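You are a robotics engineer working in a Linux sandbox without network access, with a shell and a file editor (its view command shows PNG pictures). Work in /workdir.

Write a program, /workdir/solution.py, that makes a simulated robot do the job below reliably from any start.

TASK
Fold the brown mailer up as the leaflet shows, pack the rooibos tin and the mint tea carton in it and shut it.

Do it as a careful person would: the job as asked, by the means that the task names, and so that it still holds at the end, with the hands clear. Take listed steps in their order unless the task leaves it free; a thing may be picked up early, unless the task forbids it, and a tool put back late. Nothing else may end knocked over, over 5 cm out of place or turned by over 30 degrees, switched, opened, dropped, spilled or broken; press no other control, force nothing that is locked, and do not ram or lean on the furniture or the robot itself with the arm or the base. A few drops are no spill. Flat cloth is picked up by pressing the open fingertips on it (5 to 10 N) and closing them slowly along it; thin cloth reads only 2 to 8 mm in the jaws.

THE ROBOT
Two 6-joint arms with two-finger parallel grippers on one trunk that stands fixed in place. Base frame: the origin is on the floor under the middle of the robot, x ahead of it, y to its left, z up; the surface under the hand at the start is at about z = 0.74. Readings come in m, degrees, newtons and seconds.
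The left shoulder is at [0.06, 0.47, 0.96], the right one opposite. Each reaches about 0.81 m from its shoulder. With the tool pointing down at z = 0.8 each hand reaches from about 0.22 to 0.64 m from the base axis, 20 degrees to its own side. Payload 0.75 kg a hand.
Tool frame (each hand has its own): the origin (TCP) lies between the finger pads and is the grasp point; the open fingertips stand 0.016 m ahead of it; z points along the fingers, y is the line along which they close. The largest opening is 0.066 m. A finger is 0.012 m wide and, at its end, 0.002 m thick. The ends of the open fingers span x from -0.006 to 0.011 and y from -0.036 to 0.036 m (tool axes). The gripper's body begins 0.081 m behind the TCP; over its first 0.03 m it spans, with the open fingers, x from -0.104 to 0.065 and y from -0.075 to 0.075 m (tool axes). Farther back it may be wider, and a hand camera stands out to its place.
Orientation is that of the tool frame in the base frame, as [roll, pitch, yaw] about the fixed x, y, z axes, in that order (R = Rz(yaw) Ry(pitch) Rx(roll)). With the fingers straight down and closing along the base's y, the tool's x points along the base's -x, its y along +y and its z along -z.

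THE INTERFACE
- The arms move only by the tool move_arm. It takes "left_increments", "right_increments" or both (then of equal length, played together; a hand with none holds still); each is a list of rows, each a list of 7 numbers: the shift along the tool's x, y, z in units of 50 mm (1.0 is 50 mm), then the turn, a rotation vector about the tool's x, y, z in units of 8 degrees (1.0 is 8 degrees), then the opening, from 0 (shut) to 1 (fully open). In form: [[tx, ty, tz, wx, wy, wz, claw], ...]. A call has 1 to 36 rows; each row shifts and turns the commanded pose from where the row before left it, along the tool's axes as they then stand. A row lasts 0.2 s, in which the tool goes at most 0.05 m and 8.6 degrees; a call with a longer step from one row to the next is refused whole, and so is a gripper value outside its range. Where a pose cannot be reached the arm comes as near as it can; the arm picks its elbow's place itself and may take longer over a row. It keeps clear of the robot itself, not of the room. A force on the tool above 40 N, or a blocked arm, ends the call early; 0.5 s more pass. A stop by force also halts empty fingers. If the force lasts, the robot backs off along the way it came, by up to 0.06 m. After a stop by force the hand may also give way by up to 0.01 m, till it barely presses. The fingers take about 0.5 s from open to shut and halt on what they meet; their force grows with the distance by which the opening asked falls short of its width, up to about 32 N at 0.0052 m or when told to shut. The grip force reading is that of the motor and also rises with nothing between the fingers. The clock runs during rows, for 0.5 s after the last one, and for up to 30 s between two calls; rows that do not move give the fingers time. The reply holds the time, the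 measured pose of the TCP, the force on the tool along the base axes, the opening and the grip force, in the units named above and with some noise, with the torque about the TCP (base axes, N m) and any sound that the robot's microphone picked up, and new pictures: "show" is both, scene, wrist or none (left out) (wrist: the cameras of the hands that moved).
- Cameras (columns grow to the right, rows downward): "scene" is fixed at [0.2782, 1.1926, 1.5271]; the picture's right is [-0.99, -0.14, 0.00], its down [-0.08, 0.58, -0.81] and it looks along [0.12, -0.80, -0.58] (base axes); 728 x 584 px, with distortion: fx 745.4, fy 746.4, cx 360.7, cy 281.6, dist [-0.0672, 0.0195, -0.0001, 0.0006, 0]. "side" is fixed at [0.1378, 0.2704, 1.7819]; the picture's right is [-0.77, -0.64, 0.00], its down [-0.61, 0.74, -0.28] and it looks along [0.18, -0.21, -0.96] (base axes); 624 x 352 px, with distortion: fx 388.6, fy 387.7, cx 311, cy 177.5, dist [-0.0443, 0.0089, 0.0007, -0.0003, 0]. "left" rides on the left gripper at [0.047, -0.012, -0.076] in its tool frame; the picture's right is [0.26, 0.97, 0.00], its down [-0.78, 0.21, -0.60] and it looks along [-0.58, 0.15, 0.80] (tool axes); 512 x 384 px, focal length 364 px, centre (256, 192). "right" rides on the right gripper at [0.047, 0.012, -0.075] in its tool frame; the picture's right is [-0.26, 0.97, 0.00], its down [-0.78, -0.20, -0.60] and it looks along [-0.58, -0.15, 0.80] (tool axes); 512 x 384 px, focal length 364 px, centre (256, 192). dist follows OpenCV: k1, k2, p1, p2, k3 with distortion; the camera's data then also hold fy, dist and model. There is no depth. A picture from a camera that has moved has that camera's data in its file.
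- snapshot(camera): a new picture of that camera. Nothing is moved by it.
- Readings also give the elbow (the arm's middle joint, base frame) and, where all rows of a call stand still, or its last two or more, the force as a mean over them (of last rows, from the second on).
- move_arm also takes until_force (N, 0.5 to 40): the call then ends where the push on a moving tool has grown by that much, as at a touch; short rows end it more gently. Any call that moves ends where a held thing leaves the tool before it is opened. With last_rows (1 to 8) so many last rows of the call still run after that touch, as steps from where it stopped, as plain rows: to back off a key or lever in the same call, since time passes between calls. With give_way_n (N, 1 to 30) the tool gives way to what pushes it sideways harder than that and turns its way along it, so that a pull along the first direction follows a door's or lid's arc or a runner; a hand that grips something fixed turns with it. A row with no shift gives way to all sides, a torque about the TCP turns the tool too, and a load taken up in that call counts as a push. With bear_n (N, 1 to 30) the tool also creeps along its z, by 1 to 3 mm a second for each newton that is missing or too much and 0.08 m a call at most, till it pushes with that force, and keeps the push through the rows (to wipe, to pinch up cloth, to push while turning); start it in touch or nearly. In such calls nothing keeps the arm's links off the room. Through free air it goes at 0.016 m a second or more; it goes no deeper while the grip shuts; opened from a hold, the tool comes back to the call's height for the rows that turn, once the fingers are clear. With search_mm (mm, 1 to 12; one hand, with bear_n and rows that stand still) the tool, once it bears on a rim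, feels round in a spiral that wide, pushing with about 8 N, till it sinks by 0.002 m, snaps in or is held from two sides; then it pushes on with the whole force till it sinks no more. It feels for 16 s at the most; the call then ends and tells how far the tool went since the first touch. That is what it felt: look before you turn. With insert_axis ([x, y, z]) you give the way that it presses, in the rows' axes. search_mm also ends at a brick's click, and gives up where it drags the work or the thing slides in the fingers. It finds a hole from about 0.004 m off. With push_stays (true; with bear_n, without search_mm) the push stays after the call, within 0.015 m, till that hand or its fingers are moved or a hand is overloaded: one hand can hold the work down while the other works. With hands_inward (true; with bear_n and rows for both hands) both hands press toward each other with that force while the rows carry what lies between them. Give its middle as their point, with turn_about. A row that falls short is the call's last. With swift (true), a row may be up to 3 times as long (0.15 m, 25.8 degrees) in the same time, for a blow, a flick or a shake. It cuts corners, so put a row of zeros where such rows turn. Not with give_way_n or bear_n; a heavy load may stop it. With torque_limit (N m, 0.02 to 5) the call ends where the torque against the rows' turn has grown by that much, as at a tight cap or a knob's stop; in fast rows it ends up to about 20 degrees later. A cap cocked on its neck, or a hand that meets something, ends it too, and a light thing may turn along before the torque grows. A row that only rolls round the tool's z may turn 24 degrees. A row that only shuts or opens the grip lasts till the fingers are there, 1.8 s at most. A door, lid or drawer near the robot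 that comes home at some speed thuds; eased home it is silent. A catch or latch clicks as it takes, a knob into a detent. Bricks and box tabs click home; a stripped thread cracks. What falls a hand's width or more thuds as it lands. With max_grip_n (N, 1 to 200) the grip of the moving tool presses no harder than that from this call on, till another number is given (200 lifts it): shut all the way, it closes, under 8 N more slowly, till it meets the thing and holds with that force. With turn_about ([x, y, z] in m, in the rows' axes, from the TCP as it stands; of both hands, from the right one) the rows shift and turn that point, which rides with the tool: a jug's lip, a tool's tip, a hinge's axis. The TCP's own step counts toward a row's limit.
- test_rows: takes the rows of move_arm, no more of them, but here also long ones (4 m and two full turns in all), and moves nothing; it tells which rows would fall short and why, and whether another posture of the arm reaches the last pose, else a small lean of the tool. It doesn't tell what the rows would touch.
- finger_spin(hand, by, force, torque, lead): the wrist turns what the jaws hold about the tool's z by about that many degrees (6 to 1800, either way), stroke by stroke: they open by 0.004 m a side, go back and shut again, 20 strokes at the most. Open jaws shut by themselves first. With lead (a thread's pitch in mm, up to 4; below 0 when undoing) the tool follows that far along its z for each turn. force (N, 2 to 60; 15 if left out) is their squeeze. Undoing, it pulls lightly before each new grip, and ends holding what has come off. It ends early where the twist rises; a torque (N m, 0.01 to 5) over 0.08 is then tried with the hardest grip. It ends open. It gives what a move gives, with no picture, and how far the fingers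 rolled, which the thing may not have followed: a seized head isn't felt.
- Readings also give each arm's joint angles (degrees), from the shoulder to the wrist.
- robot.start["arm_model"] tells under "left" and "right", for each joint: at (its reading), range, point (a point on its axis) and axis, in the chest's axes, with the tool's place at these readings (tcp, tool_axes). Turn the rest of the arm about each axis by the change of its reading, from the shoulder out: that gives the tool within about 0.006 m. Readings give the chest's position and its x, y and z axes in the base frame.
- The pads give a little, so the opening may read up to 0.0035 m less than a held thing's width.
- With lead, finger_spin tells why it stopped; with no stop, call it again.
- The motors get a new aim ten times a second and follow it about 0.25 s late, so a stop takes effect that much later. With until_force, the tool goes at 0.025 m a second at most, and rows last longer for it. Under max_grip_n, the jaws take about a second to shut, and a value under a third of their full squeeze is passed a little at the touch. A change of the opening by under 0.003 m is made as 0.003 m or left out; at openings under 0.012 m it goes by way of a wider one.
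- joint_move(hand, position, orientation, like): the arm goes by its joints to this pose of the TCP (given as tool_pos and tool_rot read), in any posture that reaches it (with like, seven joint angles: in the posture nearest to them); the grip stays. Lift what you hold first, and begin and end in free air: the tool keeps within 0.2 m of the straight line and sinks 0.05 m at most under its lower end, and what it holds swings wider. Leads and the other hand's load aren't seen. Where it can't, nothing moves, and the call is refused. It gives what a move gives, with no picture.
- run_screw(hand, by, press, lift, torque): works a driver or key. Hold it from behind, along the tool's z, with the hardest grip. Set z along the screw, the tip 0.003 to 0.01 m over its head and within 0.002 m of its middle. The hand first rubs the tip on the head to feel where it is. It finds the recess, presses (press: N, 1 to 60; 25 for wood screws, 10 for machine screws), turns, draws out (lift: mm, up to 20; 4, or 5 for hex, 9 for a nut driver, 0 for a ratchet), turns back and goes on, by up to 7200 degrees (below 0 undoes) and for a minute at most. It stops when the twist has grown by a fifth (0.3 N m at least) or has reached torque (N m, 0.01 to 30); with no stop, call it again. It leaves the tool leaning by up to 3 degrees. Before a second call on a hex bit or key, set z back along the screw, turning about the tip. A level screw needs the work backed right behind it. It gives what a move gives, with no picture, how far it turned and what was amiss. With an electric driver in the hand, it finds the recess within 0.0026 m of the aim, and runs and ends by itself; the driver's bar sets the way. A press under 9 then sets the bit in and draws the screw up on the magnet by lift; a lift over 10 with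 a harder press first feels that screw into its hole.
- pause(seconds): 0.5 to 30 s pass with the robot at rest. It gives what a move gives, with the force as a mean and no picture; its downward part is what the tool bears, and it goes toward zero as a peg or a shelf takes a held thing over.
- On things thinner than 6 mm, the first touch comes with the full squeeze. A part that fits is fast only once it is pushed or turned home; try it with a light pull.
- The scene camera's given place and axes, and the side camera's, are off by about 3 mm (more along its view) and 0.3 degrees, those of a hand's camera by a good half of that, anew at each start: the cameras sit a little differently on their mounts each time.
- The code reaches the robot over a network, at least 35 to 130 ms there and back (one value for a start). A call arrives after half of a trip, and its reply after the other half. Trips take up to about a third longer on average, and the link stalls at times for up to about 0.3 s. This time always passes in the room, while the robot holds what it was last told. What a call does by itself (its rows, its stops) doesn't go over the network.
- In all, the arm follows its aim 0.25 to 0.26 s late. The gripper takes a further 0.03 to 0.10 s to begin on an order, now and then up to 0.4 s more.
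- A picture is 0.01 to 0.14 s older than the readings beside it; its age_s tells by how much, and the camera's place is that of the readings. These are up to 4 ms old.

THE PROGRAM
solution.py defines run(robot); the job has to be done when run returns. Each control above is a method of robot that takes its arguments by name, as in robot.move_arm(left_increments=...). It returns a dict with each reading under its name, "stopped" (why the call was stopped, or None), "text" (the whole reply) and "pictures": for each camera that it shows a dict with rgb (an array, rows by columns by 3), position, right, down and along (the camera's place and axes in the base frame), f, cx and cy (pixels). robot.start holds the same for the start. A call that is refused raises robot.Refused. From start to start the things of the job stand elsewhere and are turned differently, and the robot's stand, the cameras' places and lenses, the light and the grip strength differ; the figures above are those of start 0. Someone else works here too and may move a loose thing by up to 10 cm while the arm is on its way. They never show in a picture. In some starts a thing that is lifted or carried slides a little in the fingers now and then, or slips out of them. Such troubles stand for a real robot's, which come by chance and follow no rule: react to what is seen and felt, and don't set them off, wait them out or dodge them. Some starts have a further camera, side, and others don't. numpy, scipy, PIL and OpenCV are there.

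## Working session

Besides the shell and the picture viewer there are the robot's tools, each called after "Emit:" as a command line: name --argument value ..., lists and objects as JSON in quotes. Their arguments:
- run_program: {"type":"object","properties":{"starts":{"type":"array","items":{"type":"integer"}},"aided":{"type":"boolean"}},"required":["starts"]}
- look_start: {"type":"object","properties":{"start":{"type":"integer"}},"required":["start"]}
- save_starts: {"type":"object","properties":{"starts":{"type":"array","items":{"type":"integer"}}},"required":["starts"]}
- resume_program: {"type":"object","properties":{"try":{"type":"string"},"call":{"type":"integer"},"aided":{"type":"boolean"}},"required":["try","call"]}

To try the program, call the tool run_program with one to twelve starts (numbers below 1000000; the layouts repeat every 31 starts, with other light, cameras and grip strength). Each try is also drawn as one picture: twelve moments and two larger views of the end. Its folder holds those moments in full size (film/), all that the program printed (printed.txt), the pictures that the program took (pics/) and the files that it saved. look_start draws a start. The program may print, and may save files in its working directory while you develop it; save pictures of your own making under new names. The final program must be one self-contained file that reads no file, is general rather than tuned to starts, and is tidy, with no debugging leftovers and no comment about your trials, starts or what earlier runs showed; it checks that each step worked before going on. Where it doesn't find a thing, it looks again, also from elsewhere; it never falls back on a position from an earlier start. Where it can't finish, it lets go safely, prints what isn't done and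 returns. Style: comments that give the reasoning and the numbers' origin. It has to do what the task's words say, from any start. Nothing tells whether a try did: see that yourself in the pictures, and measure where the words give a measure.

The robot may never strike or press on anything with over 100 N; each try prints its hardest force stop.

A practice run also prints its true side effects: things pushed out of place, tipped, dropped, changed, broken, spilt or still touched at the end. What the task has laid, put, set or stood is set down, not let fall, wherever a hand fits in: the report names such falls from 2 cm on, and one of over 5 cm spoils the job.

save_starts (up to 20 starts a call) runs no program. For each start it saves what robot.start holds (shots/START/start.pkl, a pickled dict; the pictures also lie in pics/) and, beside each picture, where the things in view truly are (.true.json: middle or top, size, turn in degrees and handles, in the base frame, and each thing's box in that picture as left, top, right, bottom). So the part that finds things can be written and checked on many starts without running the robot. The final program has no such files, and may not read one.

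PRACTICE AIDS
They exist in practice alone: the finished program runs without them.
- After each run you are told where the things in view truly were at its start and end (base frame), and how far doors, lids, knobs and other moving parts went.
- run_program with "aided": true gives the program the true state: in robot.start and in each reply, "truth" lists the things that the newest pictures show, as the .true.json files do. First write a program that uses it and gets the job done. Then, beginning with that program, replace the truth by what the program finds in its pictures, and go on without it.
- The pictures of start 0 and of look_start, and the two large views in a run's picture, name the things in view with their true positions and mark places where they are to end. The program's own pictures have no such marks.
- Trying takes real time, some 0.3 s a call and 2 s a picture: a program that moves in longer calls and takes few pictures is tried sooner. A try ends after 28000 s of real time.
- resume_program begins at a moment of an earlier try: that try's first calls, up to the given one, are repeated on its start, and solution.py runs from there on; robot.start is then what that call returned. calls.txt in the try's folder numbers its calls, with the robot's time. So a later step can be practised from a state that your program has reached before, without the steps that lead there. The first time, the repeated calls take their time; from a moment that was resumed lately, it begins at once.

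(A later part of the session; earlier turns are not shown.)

```bash
cd /workdir; cat dev/sight.py
```

```text
from scipy.ndimage import map_coordinates
TABLE=0.74
FLAPS=[n for n in PANELS if n!='base']
def sign(h): return 1 if h=='left' else -1
def nudge(T,x): return T@pose(x[:3],cv2.Rodrigues(np.asarray(x[3:6],float))[0])
def apply(T,P): return np.asarray(P,float)@T[:3,:3].T+T[:3,3]
def inv(T): return pose(-T[:3,:3].T@T[:3,3],T[:3,:3].T)
MOUNT={h:pose([.0471,-.0124*sign(h),-.0752],frame([-.5768,.1528*sign(h),.8025],x=[.256*sign(h),.9667,0])) for h in SIDES}
def lens(pic,Q):
    """Pixels (array indices) of points given in the camera's own frame."""
    z=np.maximum(Q[...,2],1e-3); x=Q[...,0]/z; y=Q[...,1]/z
    if 'dist' in pic:
        k1,k2,p1,p2,k3=pic['dist']; r=np.minimum(x*x+y*y,2); g=1+k1*r+k2*r*r+k3*r**3
        x,y=x*g+2*p1*x*y+p2*(r+2*x*x),y*g+p1*(r+2*y*y)+2*p2*x*y
    return np.stack([x*pic['f']+pic['cx']-.5,y*pic.get('fy',pic['f'])+pic['cy']-.5],-1)
def sample(img,u): return map_coordinates(img,[u[...,1],u[...,0]],order=1,cval=np.nan)
def fold(angles):
    """Pose of every panel (flat card coordinates in m, z = 0 mid-card) in the box frame."""
    T={'base':pose([0,0,THICK/2],np.eye(3))}
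    for n,a in zip(FLAPS,angles):
        parent,p,ax,_=PANELS[n]; p=np.array([*p,0])/1e3; R=cv2.Rodrigues(np.array([*ax,0.])*a)[0]
        T[n]=T[parent]@pose(p-R@p,R)
    return T
def chain_of(n): return [] if n=='base' else [n]+chain_of(PANELS[n][0])
OUTLINE={n:np.c_[np.array(v[3],float)/1e3,np.zeros(len(v[3]))] for n,v in PANELS.items()}
def _edges():
    rows=[]
    inside=lambda n,q:cv2.pointPolygonTest(np.float32(PANELS[n][3]),(float(q[0]),float(q[1])),False)>=0
    for k,n in enumerate(PANELS):
        for hole,poly in [(False,PANELS[n][3])]+([(True,s) for s in SLOTS] if n=='base' else []):
            p=np.array(poly,float); turn=np.sign(cv2.contourArea(np.float32(p),True))*(-1 if hole else 1)
            for a,c in zip(p,np.roll(p,-1,0)):
                L=np.linalg.norm(c-a)
                if L<3.5: continue
                t=(c-a)/L; out=np.array([t[1],-t[0]])*turn; m=max(1,int(L/4))
                for u in (np.arange(m)+.5)/m:
                    q=a+u*(c-a); nb=[o for o in PANELS if o!=n and inside(o,q+.7*out)]
                    crease=-1 if not nb else FLAPS.index(n if PANELS[n][0]==nb[0] else nb[0]) if (PANELS[n][0]==nb[0] or PANELS[nb[0]][0]==n) else -2
                    if crease>-2: rows.append((k,crease,*q/1e3,0,*t,0,*out,0))
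    return np.array(rows)
EDGES=_edges()
MOVES=np.array([[f in chain_of(n) for f in FLAPS] for n in PANELS])
def _halfplanes(n):
    p=cv2.convexHull(np.float32(PANELS[n][3]))[:,0].astype(float)/1e3; t=np.roll(p,-1,0)-p; N=np.c_[t[:,1],-t[:,0]]/np.linalg.norm(t,axis=1)[:,None]
    return N,(N*p).sum(1)
SIDES_OF={n:_halfplanes(n) for n in PANELS}
def first_hit(T,eye,P,skip=None,margin=0.):
    """For rays from eye through P: the nearest panel's index (-1: none) and how far along (1 = at P)."""
    best=np.full(len(P),np.inf); which=np.full(len(P),-1)
    for k,n in enumerate(PANELS):
        I=inv(T[n]); e=apply(I,eye); d=apply(I,P)-e; N,c=SIDES_OF[n]
        t=(np.sign(e[2])*THICK/2-e[2])/np.where(abs(d[:,2])<1e-9,1e-9,d[:,2])
        ok=(t>0)&(t<best)&(((e[:2]+t[:,None]*d[:,:2])@N.T-c).max(1)<margin)
        if skip is not None: ok&=skip!=k
        best[ok]=t[ok]; which[ok]=k
    return which,best
FINGER=np.array([[(-1.7,33,16.4),(7.8,33,16.4)],[(-1.7,33,16.4),(-18.2,37.5,-30)],[(7.8,36.3,16.4),(17.4,55.6,-30)]])/1e3
class View:
    """One picture, with the joint angles it was taken at and its colours made ready."""
    def __init__(s,name,pic,q=None,width=None):
        s.name,s.pic,s.q,s.width=name,pic,q,width
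        L=np.log(cv2.GaussianBlur(pic['rgb'].astype(np.float32),(0,0),0.7)+4)
        s.light=L[...,1]; s.red=L[...,0]-L[...,1]; s.blue=L[...,2]-L[...,1]
        s.soft=cv2.GaussianBlur(np.dstack([s.red,s.blue]),(0,0),1.0)
    def balance(s,table):
        """Labels: +1 card, -1 table, 0 anything else."""
        r,b=s.soft[...,0]-table[0],s.soft[...,1]-table[1]
        s.card=(r>.19)&(r<.6)&(b<-.08)&(b>-.6)&(s.light>np.log(30))
        s.green=(abs(r)<.085)&(abs(b)<.07)&(s.light>np.log(40))
        s.label=s.card.astype(np.float32)-s.green
    def table_tint(s):
        m=(s.soft[...,0]<-.02)&(s.soft[...,0]>-.32)&(s.soft[...,0]+s.soft[...,1]<-.18)&(s.soft[...,0]+s.soft[...,1]>-.4)&(s.light>np.log(70))
        return np.median(s.soft[m],0) if m.mean()>.03 else None
class World:
    CAM={'left':slice(6,12),'right':slice(18,24),'scene':slice(24,30),'side':slice(30,36)}
    OFF={'left':slice(0,6),'right':slice(12,18)}
    BOX=slice(36,39); HINGE=slice(39,55); N=55
    def __init__(s,chains):
        s.chain=chains; s.x=np.zeros(s.N); s.tint={}
        arm=list(np.radians([1.5,1.5,1.5,3,3,3]))+[.0012,.0012,.002]+[.003]*3; fixed=[.003,.003,.006]+[.006]*3
        s.P=np.diag(np.array(arm*2+fixed*2+[.1,.1,.5]+[1e-4]*16)**2)
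    def box(s,x=None):
        x=(s.x if x is None else x)[s.BOX]; return pose([x[0],x[1],TABLE],rv([0,0,1],np.degrees(x[2])))
    def panels(s,x=None):
        x=s.x if x is None else x; B=s.box(x); return {n:B@T for n,T in fold(x[s.HINGE]).items()}
    def angle(s,n): return np.degrees(s.x[s.HINGE][FLAPS.index(n)])
    def reset(s,i,sigma,value=None):
        if value is not None: s.x[i]=value
        s.P[i,:]=0; s.P[:,i]=0; s.P[i,i]=sigma**2
    def expect(s,sigma=10,**deg):
        for n,a in deg.items(): s.reset(39+FLAPS.index(n),np.radians(sigma),None if a is None else np.radians(a))
    def loosen(s,m=.005,deg=2):
        i=np.arange(36,39); s.P[i,i]+=np.array([m,m,np.radians(deg)])**2
    def view(s,name,pic,q=None,width=None):
        v=View(name,pic,q,width)
        if name not in s.tint:
            t=v.table_tint()
            if t is not None: s.tint[name]=t
        v.balance(s.tint.get(name,(-.14,-.12))); return v
    def camera(s,v,x=None):
        x=s.x if x is None else x
        if v.name in SIDES: T=s.chain[v.name].fk(v.q+x[s.OFF[v.name]])@MOUNT[v.name]
        else: T=pose(v.pic['position'],frame(v.pic['along'],x=v.pic['right']))
        return nudge(T,x[s.CAM[v.name]])
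    def hand_mask(s,v,scale=1,grow=8):
        """Where the camera's own fingers are in its picture."""
        H,W=v.light.shape; m=np.zeros((H//scale,W//scale),np.uint8)
        if v.name in SIDES:
            I=inv(nudge(MOUNT[v.name],s.x[s.CAM[v.name]])); p=np.vstack([FINGER.reshape(-1,3),[[.023,.038,-.055],[-.027,.04,-.055],[.023,.066,-.055]]])
            for k in (1,-1):
                u=lens(v.pic,apply(I,(p-[0,.033-v.width/2,0])*[1,k,1])); u=cv2.convexHull(np.int32(u/scale))
                cv2.fillPoly(m,[u],1); cv2.polylines(m,[u],True,1,max(1,2*grow//scale))
        return m>0
    def silhouette(s,v,x,scale):
        H,W=v.light.shape; m=np.zeros((H//scale,W//scale),np.uint8); I=inv(s.camera(v,x))
        for n,T in s.panels(x).items():
            Q=apply(I@T,OUTLINE[n])
            if Q[:,2].max()>.02:
                Q[:,2]=np.maximum(Q[:,2],.02); cv2.fillPoly(m,[np.int32(((lens(v.pic,Q)+.5)/scale-.5)*8)],1,8,3)
        return m
    def coarse(s,views,rounds=8,n=100,scale=4):
        """Cross-entropy search within the present uncertainty for the best cover of the card-coloured pixels."""
        labels=[cv2.resize(v.label,None,fx=1/scale,fy=1/scale,interpolation=cv2.INTER_AREA)*~s.hand_mask(v,scale) for v in views]
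        L=np.linalg.cholesky(s.P+1e-14*np.eye(s.N)); rng=np.random.default_rng(0)
        J=np.vstack([s.jacobian(v,s.x,*s.edges(v,s.x,False)[:4]) for v in views])@L
        _,sv,V=np.linalg.svd(J/np.sqrt(max(len(J),1)),full_matrices=False); V=V[sv>1.5]
        if not len(V): return s.x.copy()
        A=L@V.T; score=lambda y:sum((s.silhouette(v,s.x+A@y,scale)*l).sum() for v,l in zip(views,labels))-8*y@y
        mean=np.zeros(len(V)); C=np.eye(len(V))*1.5; best=(score(mean),mean)
        for _ in range(rounds):
            Y=rng.multivariate_normal(mean,C,n); f=np.array([score(y) for y in Y]); top=Y[np.argsort(-f)[:n//8]]
            if f.max()>best[0]: best=(f.max(),top[0])
            C=.35*C+.65*(top-top.mean(0)).T@(top-top.mean(0))/len(top)+.3*np.outer(top.mean(0)-mean,top.mean(0)-mean); mean=top.mean(0)
        return s.x+A@(mean if score(mean)>best[0] else best[1])
    def edges(s,v,x,hide=True):
        """The card's edges that the view should show: points, panel, pixel and outward normal in the picture."""
        C=s.camera(v,x); I=inv(C); T=s.panels(x); eye=C[:3,3]; M=np.array(list(T.values()))
        k=EDGES[:,0].astype(int); crease=EDGES[:,1].astype(int); R=M[k,:3,:3]
        P,t,o=(np.einsum('nij,nj->ni',R,EDGES[:,i:i+3]) for i in (2,5,8)); P+=M[k,:3,3]
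        ray=eye-P; ray/=np.linalg.norm(ray,axis=1)[:,None]; facing=(R[:,:,2]*ray).sum(1); P+=R[:,:,2]*(np.sign(facing)*THICK/2)[:,None]
        Q=apply(I,P); u=lens(v.pic,Q); H,W=v.light.shape
        ok=(Q[:,2]>.03)&(u>4).all(1)&(u<[W-5,H-5]).all(1)&(abs(facing)>.17)&((crease<0)|(abs(x[s.HINGE][crease])>.6))
        ok[ok]&=~s.hand_mask(v)[u[ok,1].astype(int),u[ok,0].astype(int)]
        if hide: ok[ok]&=first_hit(T,eye,P[ok],k[ok],-.0005)[1]>1-.004/Q[ok,2]
        P,k,u,t,o=P[ok],k[ok],u[ok],t[ok],o[ok]
        dt=lens(v.pic,apply(I,P+t*1e-4))-u; n=np.c_[dt[:,1],-dt[:,0]]/(np.linalg.norm(dt,axis=1)[:,None]+1e-12)
        n*=np.sign(((lens(v.pic,apply(I,P+o*1e-4))-u)*n).sum(1))[:,None]
        return P,k,u,n,crease[ok]
    def jacobian(s,v,x,P,k,u,n):
        """How far each edge point moves along its normal (pixels) for a change of each unknown."""
        C=s.camera(v,x); Q=apply(inv(C),P); J=np.zeros((len(P),s.N))
        g=np.stack([((lens(v.pic,Q+e*1e-6)-u)*n).sum(1)/1e-6 for e in np.eye(3)],1)@C[:3,:3].T
        turn=lambda axis,point:(np.cross(axis,P-point)*g).sum(1)
        J[:,s.CAM[v.name]]=-np.c_[g@C[:3,:3],np.stack([turn(a,C[:3,3]) for a in C[:3,:3].T],1)]
        if v.name in SIDES:
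            _,A,O=s.chain[v.name].fk(v.q+x[s.OFF[v.name]],True); J[:,s.OFF[v.name]]=-np.stack([turn(a,o) for a,o in zip(A[3:].T,O)],1)
        J[:,s.BOX]=np.c_[g[:,:2],turn([0,0,1],s.box(x)[:3,3])]; T=s.panels(x)
        for i,f in enumerate(FLAPS):
            _,p,ax,_=PANELS[f]; J[:,39+i]=turn(T[f][:3,:3]@[*ax,0],apply(T[f],[p[0]/1e3,p[1]/1e3,0]))*MOVES[k,i]
        return J
    def search(s,v,u,n,reach):
        """Offset along each normal to the place where an even card face ends, and whether one was found."""
        d=np.arange(-reach-4,reach+2.1,.5); q=u[:,None]+d[None,:,None]*n[:,None]; t=np.c_[n[:,1],-n[:,0]][:,None]
        line=lambda img:(sample(img,q-1.5*t)+sample(img,q)+sample(img,q+1.5*t))/3
        L,R,card=line(v.light),line(v.red),line(v.card.astype(np.float32)); i=np.arange(8,len(d)-4); d=d[i]
        g=(abs(L[:,i-2]-L[:,i+2])+2*np.maximum(R[:,i-2]-R[:,i+2],0))*card[:,i-6]*np.exp(-(abs(L[:,i-8]-L[:,i-4])/.12)**2)
        step=np.nan_to_num(np.hypot(L[:,i-1]-L[:,i+1],R[:,i-1]-R[:,i+1])); g=np.nan_to_num(g)
        peak=np.zeros_like(g,bool); peak[:,1:-1]=(step[:,1:-1]>=step[:,:-2])&(step[:,1:-1]>step[:,2:])
        j=(np.minimum(g,.4)*peak*np.exp(-.5*(d/reach)**2)).argmax(1); r=np.arange(len(j)); ok=peak[r,j]&(g[r,j]>.09); j=np.clip(j,1,len(d)-2)
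        a,b,c=step[r,j-1],step[r,j],step[r,j+1]
        return d[j]+.25*np.clip((a-c)/(a-2*b+c-1e-9),-2,2),ok
    def update(s,views,x=None,reaches=(12,7,4,3)):
        """Iterated Kalman update from the edges. Each picture gets its own small pose error, so none is trusted too far."""
        x=(s.x if x is None else x).copy(); m=len(views); N=s.N+6*m; z=np.r_[x,np.zeros(6*m)]; z0=np.r_[s.x,np.zeros(6*m)]
        I0=np.zeros((N,N)); I0[:s.N,:s.N]=np.linalg.inv(s.P); I0[s.N:,s.N:]=np.diag(np.tile([.0004]*3+[.0012]*3,m)**-2.)
        for reach in reaches:
            Js,es,info=[],[],[]
            for i,v in enumerate(views):
                P,k,u,n,_=s.edges(v,z[:s.N]); J=np.zeros((len(P),N)); J[:,:s.N]=s.jacobian(v,z[:s.N],P,k,u,n); J[:,s.N+6*i:s.N+6*i+6]=J[:,s.CAM[v.name]]
                own=J[:,s.N:]@z[s.N:]; e,ok=s.search(v,u+n*own[:,None],n,reach); Js.append(J[ok]); es.append(e[ok]); info.append((k,ok))
            J,e=np.vstack(Js),np.concatenate(es); dz=np.zeros(N); tol=reach/3.5
            for _ in range(10):
                w=1/(1+((e-J@dz)/tol)**2)**2/max(tol,1.2)**2; A=I0+J.T@(J*w[:,None]); dz=np.linalg.solve(A,J.T@(w*e)-I0@(z-z0))
            z+=dz
        good=abs(e-J@dz)<1.3; k=np.concatenate([k for k,_ in info]); hit=np.concatenate([k[ok] for k,ok in info])[good]
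        s.seen={n:((hit==i).sum(),(k==i).sum()) for i,n in enumerate(PANELS)}
        return z[:s.N],np.linalg.inv(A)[:s.N,:s.N],len(hit),len(k)
    def look(s,views,wide=False):
        fits=[s.update(views)]
        if wide or fits[0][2]<.7*fits[0][3]: fits.append(s.update(views,s.coarse(views)))
        x,P,good,total=max(fits,key=lambda f:f[2])
        if good>=max(20,.4*total): s.x,s.P=x,P
        return good,total
    def mount_from_fingers(s,v):
        """The open fingers' edges are fixed to the tool, so they show how the camera sits on it."""
        S=np.concatenate([FINGER+[0,v.width/2-.033,0],(FINGER+[0,v.width/2-.033,0])*[1,-1,1]]); i=s.CAM[v.name]; grey=np.exp(v.light)
        P=(S[:,None,0]+np.linspace(.15,.8,8)[None,:,None]*(S[:,None,1]-S[:,None,0])).reshape(-1,3); t=np.repeat(S[:,1]-S[:,0],8,0)
        mid=np.repeat([[.001,.041,-.005],[.001,-.041,-.005]],24,0)
        pix=lambda m,P:lens(v.pic,apply(inv(nudge(MOUNT[v.name],m)),P))
        m=s.x[i].copy()
        for reach in (14,5):
            u=pix(m,P); dt=pix(m,P+t*1e-3)-u; n=np.c_[dt[:,1],-dt[:,0]]/np.linalg.norm(dt,axis=1)[:,None]; n*=np.sign(((u-pix(m,mid))*n).sum(1))[:,None]
            d=np.arange(-reach,reach,.25); q=u[:,None]+d[None,:,None]*n[:,None]
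            g=np.nan_to_num(sample(grey,q+.7*n[:,None])-sample(grey,q-.7*n[:,None]))*(sample(grey,q-3*n[:,None])<90); ok=g.max(1)>8; e=d[g.argmax(1)][ok]
            J=np.zeros((ok.sum(),s.N)); J[:,i]=np.stack([((pix(m+1e-6*a,P)-u)*n).sum(1)/1e-6 for a in np.eye(6)],1)[ok]
            e=e+J[:,i]@(m-s.x[i]); w=np.ones(len(e))
            for _ in range(6):
                C=np.linalg.inv(np.linalg.inv(s.P)+J.T@(J*w[:,None])/2**2); dx=C@(J.T@(w*e))/2**2; w=1/(1+((e-J@dx)/1.5)**2)**2
            m=s.x[i]+dx[i]
        s.x,s.P=s.x+dx,C
    def plan_view(s,v,z,res):
        X,Y=np.meshgrid(np.arange(-.15,.95,res),np.arange(-.75,.75,res),indexing='ij'); Q=apply(inv(s.camera(v)),np.stack([X,Y,X*0+z],-1))
        u=lens(v.pic,Q).astype(np.float32); u[Q[...,2]<.03]=-9
        return cv2.remap(v.label*~s.hand_mask(v),u[...,0],u[...,1],cv2.INTER_LINEAR)
    def find_blank(s,views,res=.005):
        """Search the whole table for the flat blank; returns the share of its area that fits."""
        L=sum(s.plan_view(v,TABLE+THICK,res) for v in views).clip(-1,1).astype(np.float32); best=(-1,)
        for yaw in np.arange(-75,76,3):
            m=np.zeros((131,131),np.uint8)
            for p in OUTLINE.values(): cv2.fillPoly(m,[np.int32((p@rv([0,0,1],yaw).T/res+65)[:,1::-1]*8)],1,8,3)
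            t=2.*m-cv2.dilate(m,np.ones((13,13),np.uint8)); _,f,_,(j,i)=cv2.minMaxLoc(cv2.matchTemplate(L,np.float32(t),cv2.TM_CCORR))
            best=max(best,(f/abs(t).sum(),-.15+(i+65)*res,-.75+(j+65)*res,np.radians(yaw)))
        for i,a,sg in zip(range(36,39),best[1:],(.015,.015,.06)): s.reset(i,sg,a)
        return best[0]
```

```bash
cd /workdir; cat dev/ctl.py dev/devrun.py dev/steps.py dev/e16.py dev/e18.py dev/e19.py
```

```text
NONE=np.zeros(3); TIP=np.array([.003,0,.0164]); STIFF=np.degrees([2.8,4.6,4.0,1.4,.9,.3])
def lead(chain,q,way):
    """Degrees by which a joint's aim must lead it, going up (+1), down (-1) or standing (0)."""
    _,_,P=chain.fk(q,True); r=np.hypot(*(P[[2,4]]-P[1])[:,:2].T); load=(r[0]*.85+r[1]*1.25)*9.81-6.9
    up=np.array([.17,.75-.15*load,.45,.15,.1,.15]); down=np.array([-.17,-1.58-.25*load,-.48,-.22,-.38,-.12])
    return np.radians((up+down)/2+way*(up-down)/2)
class Arm:
    def __init__(s,name,start,world):
        s.name,s.chain,s.world=name,world.chain[name],world; s.read(start)
        s.cmd=read_pose(start,name); s.q=s.qm.copy(); s.way=np.zeros(6); s.trim=np.zeros(6); s.push=NONE; s.grip=round(s.width/.066,2)
    def read(s,r):
        s.qm=s.chain.ik(read_pose(r,s.name),read_q(r,s.name)); s.width=r[s.name+'_gripper_width']; s.force=np.array(r[s.name+'_contact_force'])
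    @property
    def off(s): return s.world.x[s.world.OFF[s.name]]
    @property
    def now(s): return s.chain.fk(s.qm+s.off)
    @property
    def aim(s): return s.chain.fk(s.q+s.off)
    def last(s,rows): return rows[-1] if rows else (s.q,s.grip,s.push)
    def line(s,targets,grip=None,v=.025,turn=6,after=None,push=None):
        """Rows (joint angles, opening, force to exert) along straight lines through the given true poses."""
        out=list(after or []); q,g,F=s.last(out); g=g if grip is None else grip; A=s.chain.fk(q+s.off); q=q+s.off
        targets=targets if isinstance(targets,list) else [targets]
        for B,G in zip(targets,np.broadcast_to(F if push is None else push,(len(targets),3))):
            d,a=gap(A,B); n=max(1,int(np.ceil(max(d/v,a/turn,np.linalg.norm(G-F)/5)-1e-6)))
            for k in range(n):
                T=between(A,B,(k+1)/n); q=s.chain.ik(T,q)
                if gap(s.chain.fk(q),T)[0]>2e-4 or s.chain.room(q-s.off)<2: raise Failed(f'{s.name} hand cannot reach {T[:3,3].round(3)} {np.degrees(q).round()}')
                out.append((q-s.off,g,F+(G-F)*(k+1)/n))
            A,F=B,G
        return out
    def swing(s,T,grip=None,v=.04,after=None):
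        """Rows to a pose, by even turns of the joints; slower toward the end so that the arm does not overrun."""
        out=list(after or []); q0,g,_=s.last(out); g=g if grip is None else grip
        q1=s.chain.posture(T)-s.off
        if gap(s.chain.fk(q1+s.off),T)[0]>2e-4 or s.chain.room(q1)<2: raise Failed(f'{s.name} hand cannot reach {T[:3,3].round(3)} {np.degrees(q1).round()}')
        F=[s.chain.fk(q0+(q1-q0)*t) for t in np.linspace(0,1,9)]; n=int(np.ceil(8*max(max(d/v,a/7) for d,a in map(gap,F,F[1:]))))
        steps=np.cumsum([.5]+[1]*max(n-1,0)+[.5,.2]); return out+[(q0+(q1-q0)*t/steps[-1],g,NONE) for t in steps]
    def stay(s,n=1,grip=None,after=None):
        out=list(after or []); q,g,F=s.last(out); return out+[(q,g if grip is None else grip,F)]*n
    def poses(s,rows):
        """The poses to command so that the joints, held back by their friction and their load, pass through the rows."""
        out=[]; there=(s.q if s.push.any() else s.qm).copy(); A=s.cmd
        for q,g,F in rows:
            move=abs(q-there)>np.radians(.08); way=np.where(move,np.sign(q-there),s.way); s.trim[way!=s.way]=0; s.way=way; there[move]=q[move]
            T,J,_=s.chain.fk(q,True); load=J.T@np.r_[F,np.cross(T[:3,:3]@TIP,F)]/STIFF
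            B=s.chain.fk(q+lead(s.chain,q,s.way)+s.trim+load); d,a=gap(A,B); n=int(np.ceil(max(d/.049,a/7.9,1e-9)))
            out.append([(between(A,B,(k+1)/n),g) for k in range(n)]); A=B; s.q,s.grip,s.push=q,g,F
        return out
class Bot:
    def __init__(s,robot):
        s.robot=robot; s.r=robot.start; s.n=0; s.log=[]
        if STATE:
            s.__dict__.update(pickle.loads(STATE)); s.W=World({h:Chain(ARM[h]) for h in SIDES}); s.W.__dict__.update(s.w)
            s.arm={h:Arm(h,s.r,s.W) for h in SIDES}
            for h in SIDES: s.arm[h].__dict__.update(s.a[h])
        else:
            s.W=World({h:Chain(robot.start['arm_model'][h]) for h in SIDES}); s.arm={h:Arm(h,s.r,s.W) for h in SIDES}
        s.left,s.right=s.arm['left'],s.arm['right']
    def took(s,r,tag,hands=()):
        s.r=r; s.n+=1
        for a in s.arm.values(): a.read(r)
        B=inv(s.W.box())
        for h in hands:
            a=s.arm[h]; M=B@a.now; C=B@a.aim
            print(f"#{s.n} {tag} {h[0]}",*(M[:3,3]*1e3).round().astype(int),'e',*((M[:3,3]-C[:3,3])*1e3).round().astype(int),'F',*a.force.round().astype(int),f'w{a.width*1e3:.0f}',(r['stopped'] or '')[:60],end='| ')
        odd={k:v for k,v in r.items() if not k.startswith(('left_','right_','chest')) and k not in ('clock','text','pictures','truth','stopped') and 'allow a turn' not in k}
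        if odd: print('  ODD',odd)
        if r.get('truth') and r['pictures']: print(angles(r))
        elif hands: print()
        s.log.append(dict(tag=tag,r=r,n=s.n)); s.note()
    def note(s):
        if not s.log: return
        s.log[-1]['state']=pickle.dumps(dict(w={k:v for k,v in s.W.__dict__.items() if k!='chain'},a={h:{k:v for k,v in a.__dict__.items() if k not in ('chain','world')} for h,a in s.arm.items()},n=s.n,**{k:v for k,v in s.__dict__.items() if k.startswith('m_')}))
    def run(s,left=None,right=None,tag='',**kw):
        plans={h:list(p) for h,p in (('left',left),('right',right)) if p}; n=max(map(len,plans.values()))
        s.check(plans,n,tag)
        P={h:s.arm[h].poses(p+[p[-1]]*(n-len(p))) for h,p in plans.items()}; flat={h:[] for h in P}
        for i in range(n):
            m=max(len(P[h][i]) for h in P)
            for h in P: flat[h]+=P[h][i]+[P[h][i][-1]]*(m-len(P[h][i]))
        n=len(next(iter(flat.values())))
        for i in range(0,n,36):
            args=dict(kw)
            if i+36<n: args.pop('show',None)
            for h in P:
                a=s.arm[h]; args[h+'_increments']=rows=[]
                for B,g in flat[h][i:i+36]: rows.append(row(a.cmd,B,g)); a.cmd=B
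            r=s.robot.move_arm(**args); s.took(r,tag,P if i+36>=n or r['stopped'] else ())
            if r['stopped'] or any('out of reach' in k for k in r): raise Failed(f"stopped: {r['stopped']}")
        return r
    def check(s,plans,n,tag):
        worst={}
        for i in range(n):
            H=[]
            for h,a in s.arm.items():
                q,g,_=plans[h][min(i,len(plans[h])-1)] if h in plans else a.last([]); T=a.chain.fk(q+a.off); H+=[T,g*.066]
                p=apply(T,hand_points(g*.066)); d=np.maximum(p[:,0]-.178,np.maximum(p[:,2]-.833,.783-p[:,2])).min()
                worst[h+' stand']=min(worst.get(h+' stand',1),d); worst[h+' table']=min(worst.get(h+' table',1),p[:len(BULK)*len(_CORNERS),2].min()-TABLE)
            worst['hands']=min(worst.get('hands',1),spacing(*H))
        for k,d in worst.items():
            if d<.008: print(f'   CLOSE {tag}: {k} {d*1e3:.0f}')
            if d<-.002: raise Failed(f'{tag}: {k} would collide {s.W.x[36:39]}')
    def views(s,names=None):
        return [s.W.view(n,p,*((s.arm[n].qm,s.arm[n].width) if n in SIDES else ())) for n,p in s.r['pictures'].items() if names is None or n in names]
    def look(s,names=None,wide=False):
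        out=[s.W.look([v],wide) for v in s.views(names)]; print('    look',out,(s.W.x[s.W.BOX]*[1e3,1e3,57.3]).round(1)); s.note(); return out
    def settle(s,hands,tol=.0012,n=3,**kw):
        for _ in range(n):
            P={}
            for h in hands:
                a=s.arm[h]
                if gap(a.now,a.aim)[0]>tol:
                    e=a.q-a.qm; a.trim+=.7*e*(np.sign(e)==a.way); P[h]=a.stay(1)
            if not P: break
            s.run(**P,tag='settle',**kw)
    def calibrate(s):
        W=s.W; V=s.views()
        for v in V:
            if v.name in SIDES: W.mount_from_fingers(v)
        F=[v for v in V if v.name not in SIDES]; W.find_blank(F)
        for v in F: W.look([v])
        for k,(p,az,deg,yaw) in enumerate(CAL):
            B=W.box(); P={h:s.arm[h].stay(2,after=s.arm[h].swing(B@sided(h,pose(p,tilt(az,deg,yaw))),1)) for h in SIDES}
            s.run(**P,show='wrist',tag='cal'); s.look(wide=k<2)
CAL=[((-.04,.16,.2),0,0,-20),((.02,.17,.13),180,20,-10),((-.04,.14,.09),0,0,10),((.02,.2,.1),-90,20,-20),((-.01,.21,.13),0,0,-75),((.08,.18,.13),0,0,-125)]
def short(n): return ''.join(w[0] for w in n.replace('brown mailer ','').split())
TRUE={'front wall':'front','back wall':'back','lid':'lid','lid flap':'tuck','tuck flap':'tuck'}
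for _s,_S in (('left','L'),('right','R')): TRUE.update({f'{_s} front ear':'fear'+_S,f'{_s} back ear':'bear'+_S,f'{_s} lid wing':'wing'+_S,f'{_s} outer wall':'outer'+_S,f'{_s} wall top':'top'+_S,f'{_s} inner wall':'inner'+_S})
def true_angles(r): return {TRUE.get(t['name'][13:],t['name']):t['now'] for t in r.get('truth',[]) if 'now' in t and t['name'].startswith('brown')}
def angles(r):
    m={t['name']:t for t in r.get('truth',[])}.get('brown mailer')
    return (f"T {m['centre'][0]*1e3:.0f} {m['centre'][1]*1e3:.0f} {m['yaw']+90:.0f}{' TILT%d'%m['tilt'] if m['tilt'] else ''} " if m else 'T ')+' '.join(f"{k}={t:.0f}" for k,t in sorted(true_angles(r).items()) if abs(t)>1.5)
import sys, traceback
def run(robot):
    old=sys.stdout; sys.stdout=open('out.txt','w'); b=None
    try: b=Bot(robot); job(b)
    except Exception as e: print('EXC',repr(e)[:200],[f'{f.name}:{f.lineno}' for f in traceback.extract_tb(e.__traceback__)][1:6])
    finally:
        if b: pickle.dump(b.log,open('log.pkl','wb'))
        sys.stdout.close(); sys.stdout=old
def PAD(w=.066,k=1): return np.array([.003,k*w/2,.0164])
def cs(a): return np.cos(np.radians(a)),np.sin(np.radians(a))
def card(**deg): return fold(np.radians([deg.get(n,deg.get(n[:-1],0)) for n in FLAPS]))
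def level(az): return np.array([*cs(az),0])
SHOW='both'
class Hand:
    """One arm, spoken to in the box's frame as if it were the left one."""
    def __init__(s,b,h): s.b,s.h,s.a=b,h,b.arm[h]; s.S='L' if h=='left' else 'R'
    def world(s,T): return s.b.W.box()@sided(s.h,T)
    def box(s,T): return sided(s.h,inv(s.b.W.box())@T)
    def vec(s,F): return np.asarray(F,float)*[1,sign(s.h),1]@s.b.W.box()[:3,:3].T
    @property
    def now(s): return s.box(s.a.now)
    @property
    def aim(s): return s.box(s.a.aim)
    def line(s,Ts,w=None,push=None,**kw):
        return s.a.line([s.world(T) for T in (Ts if isinstance(Ts,list) else [Ts])],None if w is None else w/.066,push=None if push is None else s.vec(push),**kw)
    def swing(s,T,w=None,**kw): return s.a.swing(s.world(T),None if w is None else w/.066,**kw)
    def stay(s,n=1,w=None,after=None): return s.a.stay(n,None if w is None else w/.066,after)
    def run(s,rows,tag='',**kw): return s.b.run(**{s.h:rows},tag=tag,**{'show':SHOW,**kw})
def press(H,T,force=20):
    H.run(H.line(T,push=-force*Z,after=H.line([shifted(T,Z*.006),T],v=.01)),'press')
def let_go(H,*Ts):
    H.run(H.line(list(Ts),after=H.line(H.aim,push=NONE)),'let go')
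def pry_pose(edge,out,k,z,gap=.005,lean=8): return at(np.r_[edge,z]+level(out)*gap,tilt(out+180,lean,out-90*k),PAD(.066,k))
def pry(H,edge,out,k,r,top=45,force=7,lean=8):
    o=level(out); T=pry_pose(edge,out,k,0,-.001,lean)
    rows=H.line([pry_pose(edge,out,k,z,.005,lean) for z in (.006,0)],.066,push=[NONE,-2*Z],v=.006)
    rows=H.stay(2,after=H.line(T,push=-2*Z-o*force,v=.003,after=H.stay(1,after=rows)))
    for a in np.arange(3,top+1,6):
        c,s=cs(a); rows=H.line(shifted(T,o*r*(c-1)+Z*r*s),push=-force*(o*c+Z*s)+1.5*(Z*c-o*s),after=rows)
    H.run(H.stay(10,after=rows),'pry')
    H.run(H.line([shifted(H.aim,o*.012),shifted(H.aim,o*.035)],push=NONE),'free')
def lid_grip(a,u,y,gam,eps,w,off=0):
    M=card(back=a)['lid']; (cg,sg),(ce,se)=cs(gam),cs(eps); n=M[:3,2]
    return at(apply(M,[.0565+u,y,-THICK/2-off]),frame(-(ce*(cg*M[:3,1]+sg*M[:3,0])+se*n),y=n*ce-se*M[:3,1]),PAD(w,-1))
WATCH=pose([0,.25,.12],tilt(-90,25,-90))
def watch(b,L,R,sigma=None,**deg):
    b.run(left=L.stay(2,after=L.swing(WATCH,.066)),right=R.stay(2,after=R.swing(WATCH,.066)),tag='watch',show='both'); see(b,**deg)
def see(b,loose=.006,**deg):
    b.W.loosen(loose,loose*400); b.W.expect(8,**deg); b.look(SIDES)
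    print('    est',' '.join(f'{n}={b.W.angle(n):.0f}' for n in FLAPS if abs(b.W.angle(n))>1.5))
def drag(H,T,to,force=12):
    """Press the card with both open fingertips at T and slide it until the box lies at the pose to."""
    b=H.b; press(H,T,force); A=H.world(T); D=to@inv(b.W.box()); E=D@A; way=unit(E[:3,3]-A[:3,3])
    b.run(**{H.h:H.a.line(E,push=force*(.4*way-Z),v=.012,turn=3)},tag='drag')
    b.W.x[b.W.BOX]=*to[:2,3],np.arctan2(to[1,0],to[0,0])
def job(b):
    L,R=Hand(b,'left'),Hand(b,'right'); edge=(.186,.1413)
    hold=at([.17,.03,.003],tilt(-90,12,90),TIP)
    b.run(left=L.swing(pry_pose(edge,90,1,.03),.066),right=R.swing(shifted(hold,Z*.05),0),show='both',tag='over')
    press(R,hold)
    pry(L,edge,90,1,.0543,52)
    hold=at([-.01,0,.003],tilt(0,0,180),TIP); T=lid_grip(0,.095,.165,0,35,.066,-.008)
    b.run(left=L.swing(shifted(T,np.array([-.02,.03,.08])),after=L.line(shifted(L.aim,np.array([-.04,.04,.05])))),right=R.swing(shifted(hold,Z*.04),.066,after=R.line([R.aim,shifted(R.aim,np.array([-.02,.02,.06]))],push=NONE)),tag='turn',show='both')
    b.W.loosen(); b.W.expect(8,wingL=28); b.look()
    press(R,hold)
    L.run(L.line([T],v=.015),'behind')
    L.run(L.line([lid_grip(0,.09,.125,0,35,.066,-.005),lid_grip(0,.086,.102,0,35,.066,-.005)],v=.008),'under')
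    K=np.array([(0,.086,.102,0,35,.066),(15,.084,.087,15,33,.066),(30,.084,.08,22,24,.05),(45,.084,.079,25,14,.03),(60,.084,.079,25,6,.016),(80,.084,.079,25,0,.014)])
    P=lambda a:[np.interp(a,K[:,0],K[:,i]) for i in range(6)]
    for a0,a1 in ((3,15),(18,30),(33,45),(48,60),(63,80)):
        rows=None
        for a in np.arange(a0,a1+1,3): rows=L.line(lid_grip(*P(a)),P(a)[5],after=rows,v=.008,push=L.box(L.world(card(back=a)['back']))[:3,2]*np.interp(a,[0,20,40,80],[0,1.8,1.8,3.5]))
        L.run(rows,f'a{a1}')
WATCH=pose([0,.25,.12],tilt(-90,25,-90))
def bend(a):
    N=.42*np.radians(.45*a)/.084; c,s=cs(a); P=min(12,N*s/max(-c,1e-3))
    return N*np.array([-s,0,c])-P*np.array([c,0,s])
def job(b):
    L,R=Hand(b,'left'),Hand(b,'right')
    G=lambda a,w=THICK,y=.079:lid_grip(a,.084,y,25+3*max(a-110,0)/36,np.interp(a,[110,130,146],[0,-8,-18]),w)
    L.run(L.line(G(84,.014),push=bend(84)*X),'up'); L.run(L.stay(2,0,after=L.line(G(84),0)),'grasp')
    L.run(L.line(G(86),push=bend(86)),'down')
    R.run(R.swing(WATCH,after=R.line([R.aim,shifted(R.aim,Z*.03),shifted(R.aim,np.array([-.01,.22,.08]))],push=NONE)),'leave')
    for A in ((90,95,100,105,110),(115,120,125,130),(134,138,142,146)):
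        L.run(L.line([G(a) for a in A],push=[bend(a) for a in A]),f'a{A[-1]}')
    L.run(L.stay(25),'wait')
    A=np.arange(140,89,-10); L.run(L.line([G(a) for a in A],push=[bend(a)*max(.3,(a-88)/58) for a in A]),'back')
    L.run(L.stay(2,.04,after=L.line(L.aim,push=NONE)),'open')
    L.run(L.line(L.aim@pose([0,0,-.08])),'out')
    b.run(left=L.swing(WATCH),right=R.stay(1),tag='watch',show='both')
def job(b):
    L,R=Hand(b,'left'),Hand(b,'right'); see(b,back=85,wingL=3,lid=0)
    hold=at([.022,.04,.003],tilt(0,14,180),TIP); mid=at([-.022,0,.003],tilt(0,0,-90),TIP)
    R.run(R.line(shifted(mid,Z*.03),after=R.line(shifted(mid,np.array([0,.12,.08])),v=.04)),'over')
    drag(R,mid,pose([.43,0,TABLE]))
    edge=(-.119,.07)
    R.run(R.line([R.aim,shifted(mid,np.array([-.06,.08,.08])),shifted(hold,np.array([-.05,.04,.08])),shifted(hold,Z*.04-X*.01)],push=NONE,turn=7.5),'over'); L.run(L.line(pry_pose(edge,180,1,.05),after=L.swing(shifted(pry_pose(edge,180,1,.08),Y*.12))),'over'); see(b)
    press(R,hold,25)
    pry(L,edge,180,1,.0625,55,9)
    def P(a,r=.048): return at(apply(card(front=a)['front'],[-.0565-r,.07,-THICK/2]),tilt(0,np.interp(a,[30,90],[35,42]),0),[-.0017,0,.0164]),.012
    def F(a): c,s=cs(a); N=.42*np.radians(max(.45*a,15))/.048; return N*np.array([s,0,c])+np.interp(a,[70,125,150],[0,.7,.5])*N*np.array([c,0,-s])
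    L.run(L.line([P(12,.066)[0],P(14,.052)[0],P(28)[0]],v=.012,after=L.swing(shifted(P(12,.066)[0],np.array([0,.03,.06])),.012,after=L.line(shifted(L.aim,np.array([0,.03,.03]))))),'under')
    for A in ((36,44,52,60),(68,76,84,92),(100,108,116,124),0,(130,136,142,148,152)):
        if not A: R.run(R.line([R.aim,shifted(R.aim,Z*.07),shifted(R.aim,np.array([0,.2,.09]))],push=NONE),'leave'); continue
        rows=None
        for a in A: rows=L.line(*P(a),push=F(a),after=rows)
        L.run(rows,f'a{a}')
    L.run(L.stay(25),'wait'); rows=None
    for a in (140,128,116,104,92,80,65): rows=L.line(P(a)[0],push=F(a)*max(0,a-90)/62,after=rows)
    L.run(rows,'back'); L.run(L.line(shifted(L.aim,np.array([0,.02,.08]))),'up')
    watch(b,L,R,front=88,back=84)
```

```bash
cd /workdir; cat tools/clr.py tools/env.py tools/dry.py tools/mk.py tools/pics.py tools/o.sh; ls runs; ls runs/029_start18
```

```text
# exec after env.py: clearance of a hand (box frame poses) against card, table, stand, other hand; simple renderer
from scipy.spatial import ConvexHull
def _bx(x,y,z): return np.array([(a,b,c) for a in x for b in y for c in z],float)
def hand_parts(w):
    w=w*500; P={}
    for n,k in (('f+',1),('f-',-1)):
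        P[n]=np.vstack([_bx((-1.7,7.8),(w,w+3.3),(16.4,)),_bx((-18.2,17.4),(w+4.5,w+22.6),(-30,)),_bx((-26,24),(w+5,w+32),(-55,-70))])*[1,k,1]
    P['rail']=_bx((-35,27),(-77,77),(-112,-70)); P['motor']=_bx((-35,25),(-25,25),(-215,-112)); P['dummy']=_bx((-112,-35),(-22,22),(-150,-93)); P['cam']=_bx((27,63),(-32,32),(-97,-72))
    return {n:p/1e3 for n,p in P.items()}
_HC={}
def hand_geo(w):
    k=round(w*1e3)
    if k not in _HC:
        G={}
        for n,p in hand_parts(k/1e3).items():
            H=ConvexHull(p); E={tuple(sorted((s[i],s[i-1]))) for s in H.simplices for i in range(3)}
            pts=np.vstack([np.linspace(p[a],p[b],int(np.linalg.norm(p[a]-p[b])/(.003 if n[0]=='f' else .008))+2) for a,b in E])
            G[n]=(p,np.unique(H.equations.round(6),axis=0),pts,H)
        _HC[k]=G
    return _HC[k]
_PP={n:np.vstack([np.linspace(a,b,int(np.linalg.norm(a-b)/.002)+2) for a,b in zip(p,np.roll(p,-1,0))]) for n,p in OUTLINE.items()}
def state(**deg):
    d=dict(deg)
    for k in list(d):
        if k not in FLAPS:
            for s in 'LR': d.setdefault(k+s,d[k])
    return fold(np.radians([d.get(n,0) for n in FLAPS]))
CH={h:Chain(start(23)['arm_model'][h]) for h in SIDES}
def clear(h,T,w,S,B,oth=None):
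    """dict (part,thing)->mm"""
    G=hand_geo(w); out={}; I=inv(T)
    for n,(p,eq,pts,_) in G.items():
        Q=apply(T,pts); out[n,'table']=Q[:,2].min(); A=apply(B,Q)
        out[n,'stand']=np.maximum(A[:,0]-.178,np.maximum(A[:,2]-.833,.783-A[:,2])).min()
        for m,M in S.items():
            q=apply(inv(M),Q); N,c=SIDES_OF[m]; d1=np.hypot(np.maximum((q[:,:2]@N.T-c).max(1),0),np.maximum(abs(q[:,2])-THICK/2,0)).min()
            e=apply(I@M,_PP[m]); d2=(e@eq[:,:3].T+eq[:,3]).max(1).min()-THICK/2
            ins=(q[:,:2]@N.T-c).max(1)<0
            if d1<.002 and ins.any() and q[ins,2].min()<0<q[ins,2].max(): d1=-min(-q[ins,2].min(),q[ins,2].max())-THICK/2
            out[n,m]=min(d1,d2) if d2<.002 else d1
        if oth is not None:
            J=inv(oth[0]); q=apply(J,Q); out[n,'other']=min((q@e2[:,:3].T+e2[:,3]).max(1).min() for _,e2,_,_ in hand_geo(oth[1]).values())
    return {k:v*1e3 for k,v in out.items()}
def reach(h,T,B):
    q=CH[h].posture(B@T); ok=gap(CH[h].fk(q),B@T)[0]<1e-4
    return (CH[h].room(q) if ok else -99),np.degrees(q).round()
def report(h,T,w,S,B,oth=None,n=5,tag=''):
    c=clear(h,T,w,S,B,oth); r,q=reach(h,T,B)
    print(tag,f'room {r:.0f} q',q.astype(int),' '.join(f'{a}/{m}:{v:.0f}' for (a,m),v in sorted(c.items(),key=lambda t:t[1])[:n]))
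def render(S,hands,az=-150,el=30,size=420,span=.5,centre=(0,0,.07),B=None):
    f=-np.array([np.cos(np.radians(el))*np.cos(np.radians(az)),np.cos(np.radians(el))*np.sin(np.radians(az)),np.sin(np.radians(el))]); r=unit(np.cross(f,Z)); d=np.cross(f,r)
    im=np.full((size,size,3),(150,180,150),np.uint8); zb=np.full((size,size),9.); yy,xx=np.mgrid[:size,:size]
    def poly(P,col,edge=True):
        Q=(P-centre)@np.array([r,d,f]).T; u=Q[:,:2]/span*size+size/2; n=np.cross(Q[1]-Q[0],Q[-1]-Q[0]) if len(P)==3 else np.linalg.svd(Q-Q.mean(0))[2][2]; n=unit(n)
        if abs(n[2])<1e-3: return
        m=np.zeros((size,size),np.uint8); cv2.fillPoly(m,[np.int32(u*8)],1,8,3)
        if edge: cv2.polylines(m,[np.int32(u*8)],True,2,1,8,3)
        z=Q[0,2]-(n[0]*((xx-size/2)*span/size-Q[0,0])+n[1]*((yy-size/2)*span/size-Q[0,1]))/n[2]; z=z.clip(Q[:,2].min(),Q[:,2].max()); k=(m>0)&(z<zb+1e-4)
        im[k]=np.array(col)*(.45+.55*abs(n@unit([.4,-.5,-.75]))); im[k&(m==2)]=(20,30,50); zb[k]=z[k]
    for n,M in S.items(): poly(apply(M,OUTLINE[n]),(110,170,230))
    if B is not None: poly(apply(inv(B),np.array([(.178,-.5,.833),(.178,.5,.833),(0,.5,.833),(0,-.5,.833)])),(90,90,90))
    for (T,w),col in zip(hands,((230,140,120),(120,140,240),(120,240,140))):
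        for p,_,_,H in hand_geo(w).values():
            for s in H.simplices: poly(apply(T,p[s]),col,False)
    return im
def sheet(ims,path='/workdir/tmp/v.png',cols=3):
    ims=list(ims)+[ims[0]*0]*(-len(ims)%cols); cv2.imwrite(path,np.vstack([np.hstack(ims[i:i+cols]) for i in range(0,len(ims),cols)]))
import sys; sys.path.insert(0,'/workdir/tools')
STATE=None
for f in ('base','kin','card','sight','ctl','devrun'): exec(open(f'/workdir/dev/{f}.py').read())
from geo import project,rect,truth,start; from mont import mont; from plot import plot
import glob
def load(run): return pickle.load(open(glob.glob(f'/workdir/runs/{run}*')[0]+'/log.pkl','rb'))
def views_of(W,r,names=None):
    return [W.view(n,p,*((W.chain[n].ik(read_pose(r,n),read_q(r,n)),r[n+'_gripper_width']) if n in SIDES else ())) for n,p in r['pictures'].items() if names is None or n in names]
def overlay(W,v,zoom=1.5,x=None,gamma=.8):
    im=cv2.resize((255*(v.pic['rgb'][...,::-1]/255.)**gamma).astype(np.uint8),None,fx=zoom,fy=zoom,interpolation=cv2.INTER_CUBIC)
    P,k,u,n,c=W.edges(v,W.x if x is None else x); e,ok=W.search(v,u,n,3)
    for p,g in zip(u,ok&(abs(e)<1.3)): cv2.circle(im,tuple(np.int32(((p+.5)*zoom-.5)*8)),8,(0,255,0) if g else (0,0,255),-1,cv2.LINE_AA,3)
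    return im
def world_at(l,st):
    W=World({h:Chain(start(st%31)['arm_model'][h]) for h in SIDES}); W.__dict__.update(pickle.loads(l['state'])['w']); return W
def true_state(r,prev=None):
    """box pose (x,y,yaw rad) fitted to all pivots and middles, and hinge angles"""
    from scipy.optimize import least_squares
    A=dict(prev or {}); A.update(true_angles(r)); t={x['name']:x for x in r['truth']}; S=fold(np.radians([A.get(f,0) for f in FLAPS])); P=[];Q=[]
    for x in r['truth']:
        n=TRUE.get(x['name'][13:])
        if n and 'pivot' in x and PANELS[n][0]=='base': P.append([PANELS[n][1][0]/1e3,PANELS[n][1][1]/1e3]); Q.append(x['pivot'][:2])
        if n and n.startswith('inner') : P.append(apply(S[n],[0,.199*(1 if n[-1]=='L' else -1),0])[:2]); Q.append(x['centre'][:2])
    m=t.get('brown mailer')
    if m is None: return None,A
    P.append([0,0]); Q.append(m['centre'][:2]); P,Q=np.array(P),np.array(Q)
    f=lambda x:np.r_[(P@rv(Z,np.degrees(x[2]))[:2,:2].T+x[:2]-Q).ravel(),.06*(x[2]-np.radians(m['yaw']+90))]
    return least_squares(f,[*m['centre'][:2],np.radians(m['yaw']+90)]).x,A
# dry run of solution.py against a perfect fake robot: catches reach / clearance / syntax errors. usage: dry.py try call
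import sys,pickle,glob,numpy as np,os
os.chdir('/workdir/tmp'); G={}; exec(open('/workdir/solution.py').read(),G)
L=pickle.load(open(glob.glob(f'/workdir/runs/{sys.argv[1]}*')[0]+'/log.pkl','rb')); r0=[l for l in L if l.get('n')==int(sys.argv[2])][-1]['r']
Bot=G['Bot']
def run(s,left=None,right=None,tag='',**kw):
    plans={h:list(p) for h,p in (('left',left),('right',right)) if p}; n=max(map(len,plans.values())); s.check(plans,n,tag)
    for h,p in plans.items():
        a=s.arm[h]; Q=np.degrees([x[0] for x in p]); jump=np.abs(np.diff(np.vstack([np.degrees(a.q),Q]),axis=0)).max(); a.poses(p); a.qm=a.q.copy(); a.width=max(a.grip*.066,.002)
        print(tag,h[0],len(p),'rows q',Q[-1].round().astype(int),'min|q5| %.0f jump %.0f'%(np.abs(Q[:,4]).min(),jump))
    return s.r
Bot.run=run; Bot.look=lambda s,*a,**k:None; Bot.note=lambda s:None; Bot.settle=lambda s,*a,**k:None
class R: start=r0
G['job'](Bot(R))
# usage: mk.py script[,script..] [try call]  -> solution.py (dev build, optional embedded state for resume)
import sys,pickle,glob
import numpy as np
src=''.join(open(f'/workdir/dev/{f}.py').read()+'\n' for f in ('base','kin','card','sight','ctl','devrun'))
st=None; arm=None
if len(sys.argv)>2:
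    R=glob.glob(f'/workdir/runs/{sys.argv[2]}*')[0]
    L=pickle.load(open(R+'/log.pkl','rb')); st=[l for l in L if l.get('n')==int(sys.argv[3])][-1]['state']
    arm=pickle.load(open(f"/workdir/shots/{int(R.split('start')[1].split('_')[0])%31}/start.pkl",'rb'))['arm_model']
open('/workdir/solution.py','w').write(src+f'STATE={st!r}\nARM={arm!r}\n'+''.join(open(f'/workdir/dev/{f}.py').read()+'\n' for f in sys.argv[1].split(',')))
# usage: pics.py n:cam[,n:cam...] [cols] [zoom]  -> tmp/v.png from the latest run's log (cam l,r,s; s is cropped round the box)
import sys,pickle,glob,cv2,numpy as np
R=sorted(glob.glob('/workdir/runs/*/log.pkl'),key=lambda p:__import__('os').path.getmtime(p))[-1] if len(sys.argv)<5 else glob.glob(f'/workdir/runs/{sys.argv[4]}*/log.pkl')[0]
L={l['n']:l for l in pickle.load(open(R,'rb'))}; ims=[]; cols=int(sys.argv[2]) if len(sys.argv)>2 else 3; z=float(sys.argv[3]) if len(sys.argv)>3 else .8
for it in sys.argv[1].split(','):
    n,c=it.split(':'); l=L[int(n)]; p=l['r']['pictures'][dict(l='left',r='right',s='scene',d='side')[c]]; im=p['rgb'][...,::-1]
    if c in 'sd':
        x=pickle.loads(l['state'])['w']['x']; d=np.array([x[36]+.02,x[37],.8])-p['position']; u=np.array([d@p['right'],d@p['down']])/(d@p['along'])*p['f']+[p['cx'],p['cy']]
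        im=cv2.getRectSubPix(np.ascontiguousarray(im),(256,192),(float(u[0]),float(u[1])))
    im=cv2.resize((255*(im/255.)**.75).astype(np.uint8),(int(512*z),int(384*z)),interpolation=cv2.INTER_CUBIC); cv2.putText(im,f"{it} {l['tag']}",(4,14),0,.5,(0,255,255),1); ims.append(im)
ims+=[ims[0]*0]*(-len(ims)%cols); cv2.imwrite('/workdir/tmp/v.png',np.vstack([np.hstack(ims[i:i+cols]) for i in range(0,len(ims),cols)]))
R=$(sh /workdir/tools/last.sh); echo $R; cut -c1-${2:-170} $R/out.txt | tail -n ${1:-70}
003_start23
004_start5
005_start23
006_start5
007_start5
008_start5
009_start18
010_start21
010_start23
011_start23
011_start5
012_start5
013_start23
014_start23
015_start23
016_start23
017_start23
018_start23
019_start23
020_start23
021_start23
022_start18
023_start18
024_start18
025_start18
026_start18
027_start18
028_start18
029_start18
calls.txt
film
film.png
log.pkl
out.txt
pics
printed.txt
solution.py
```

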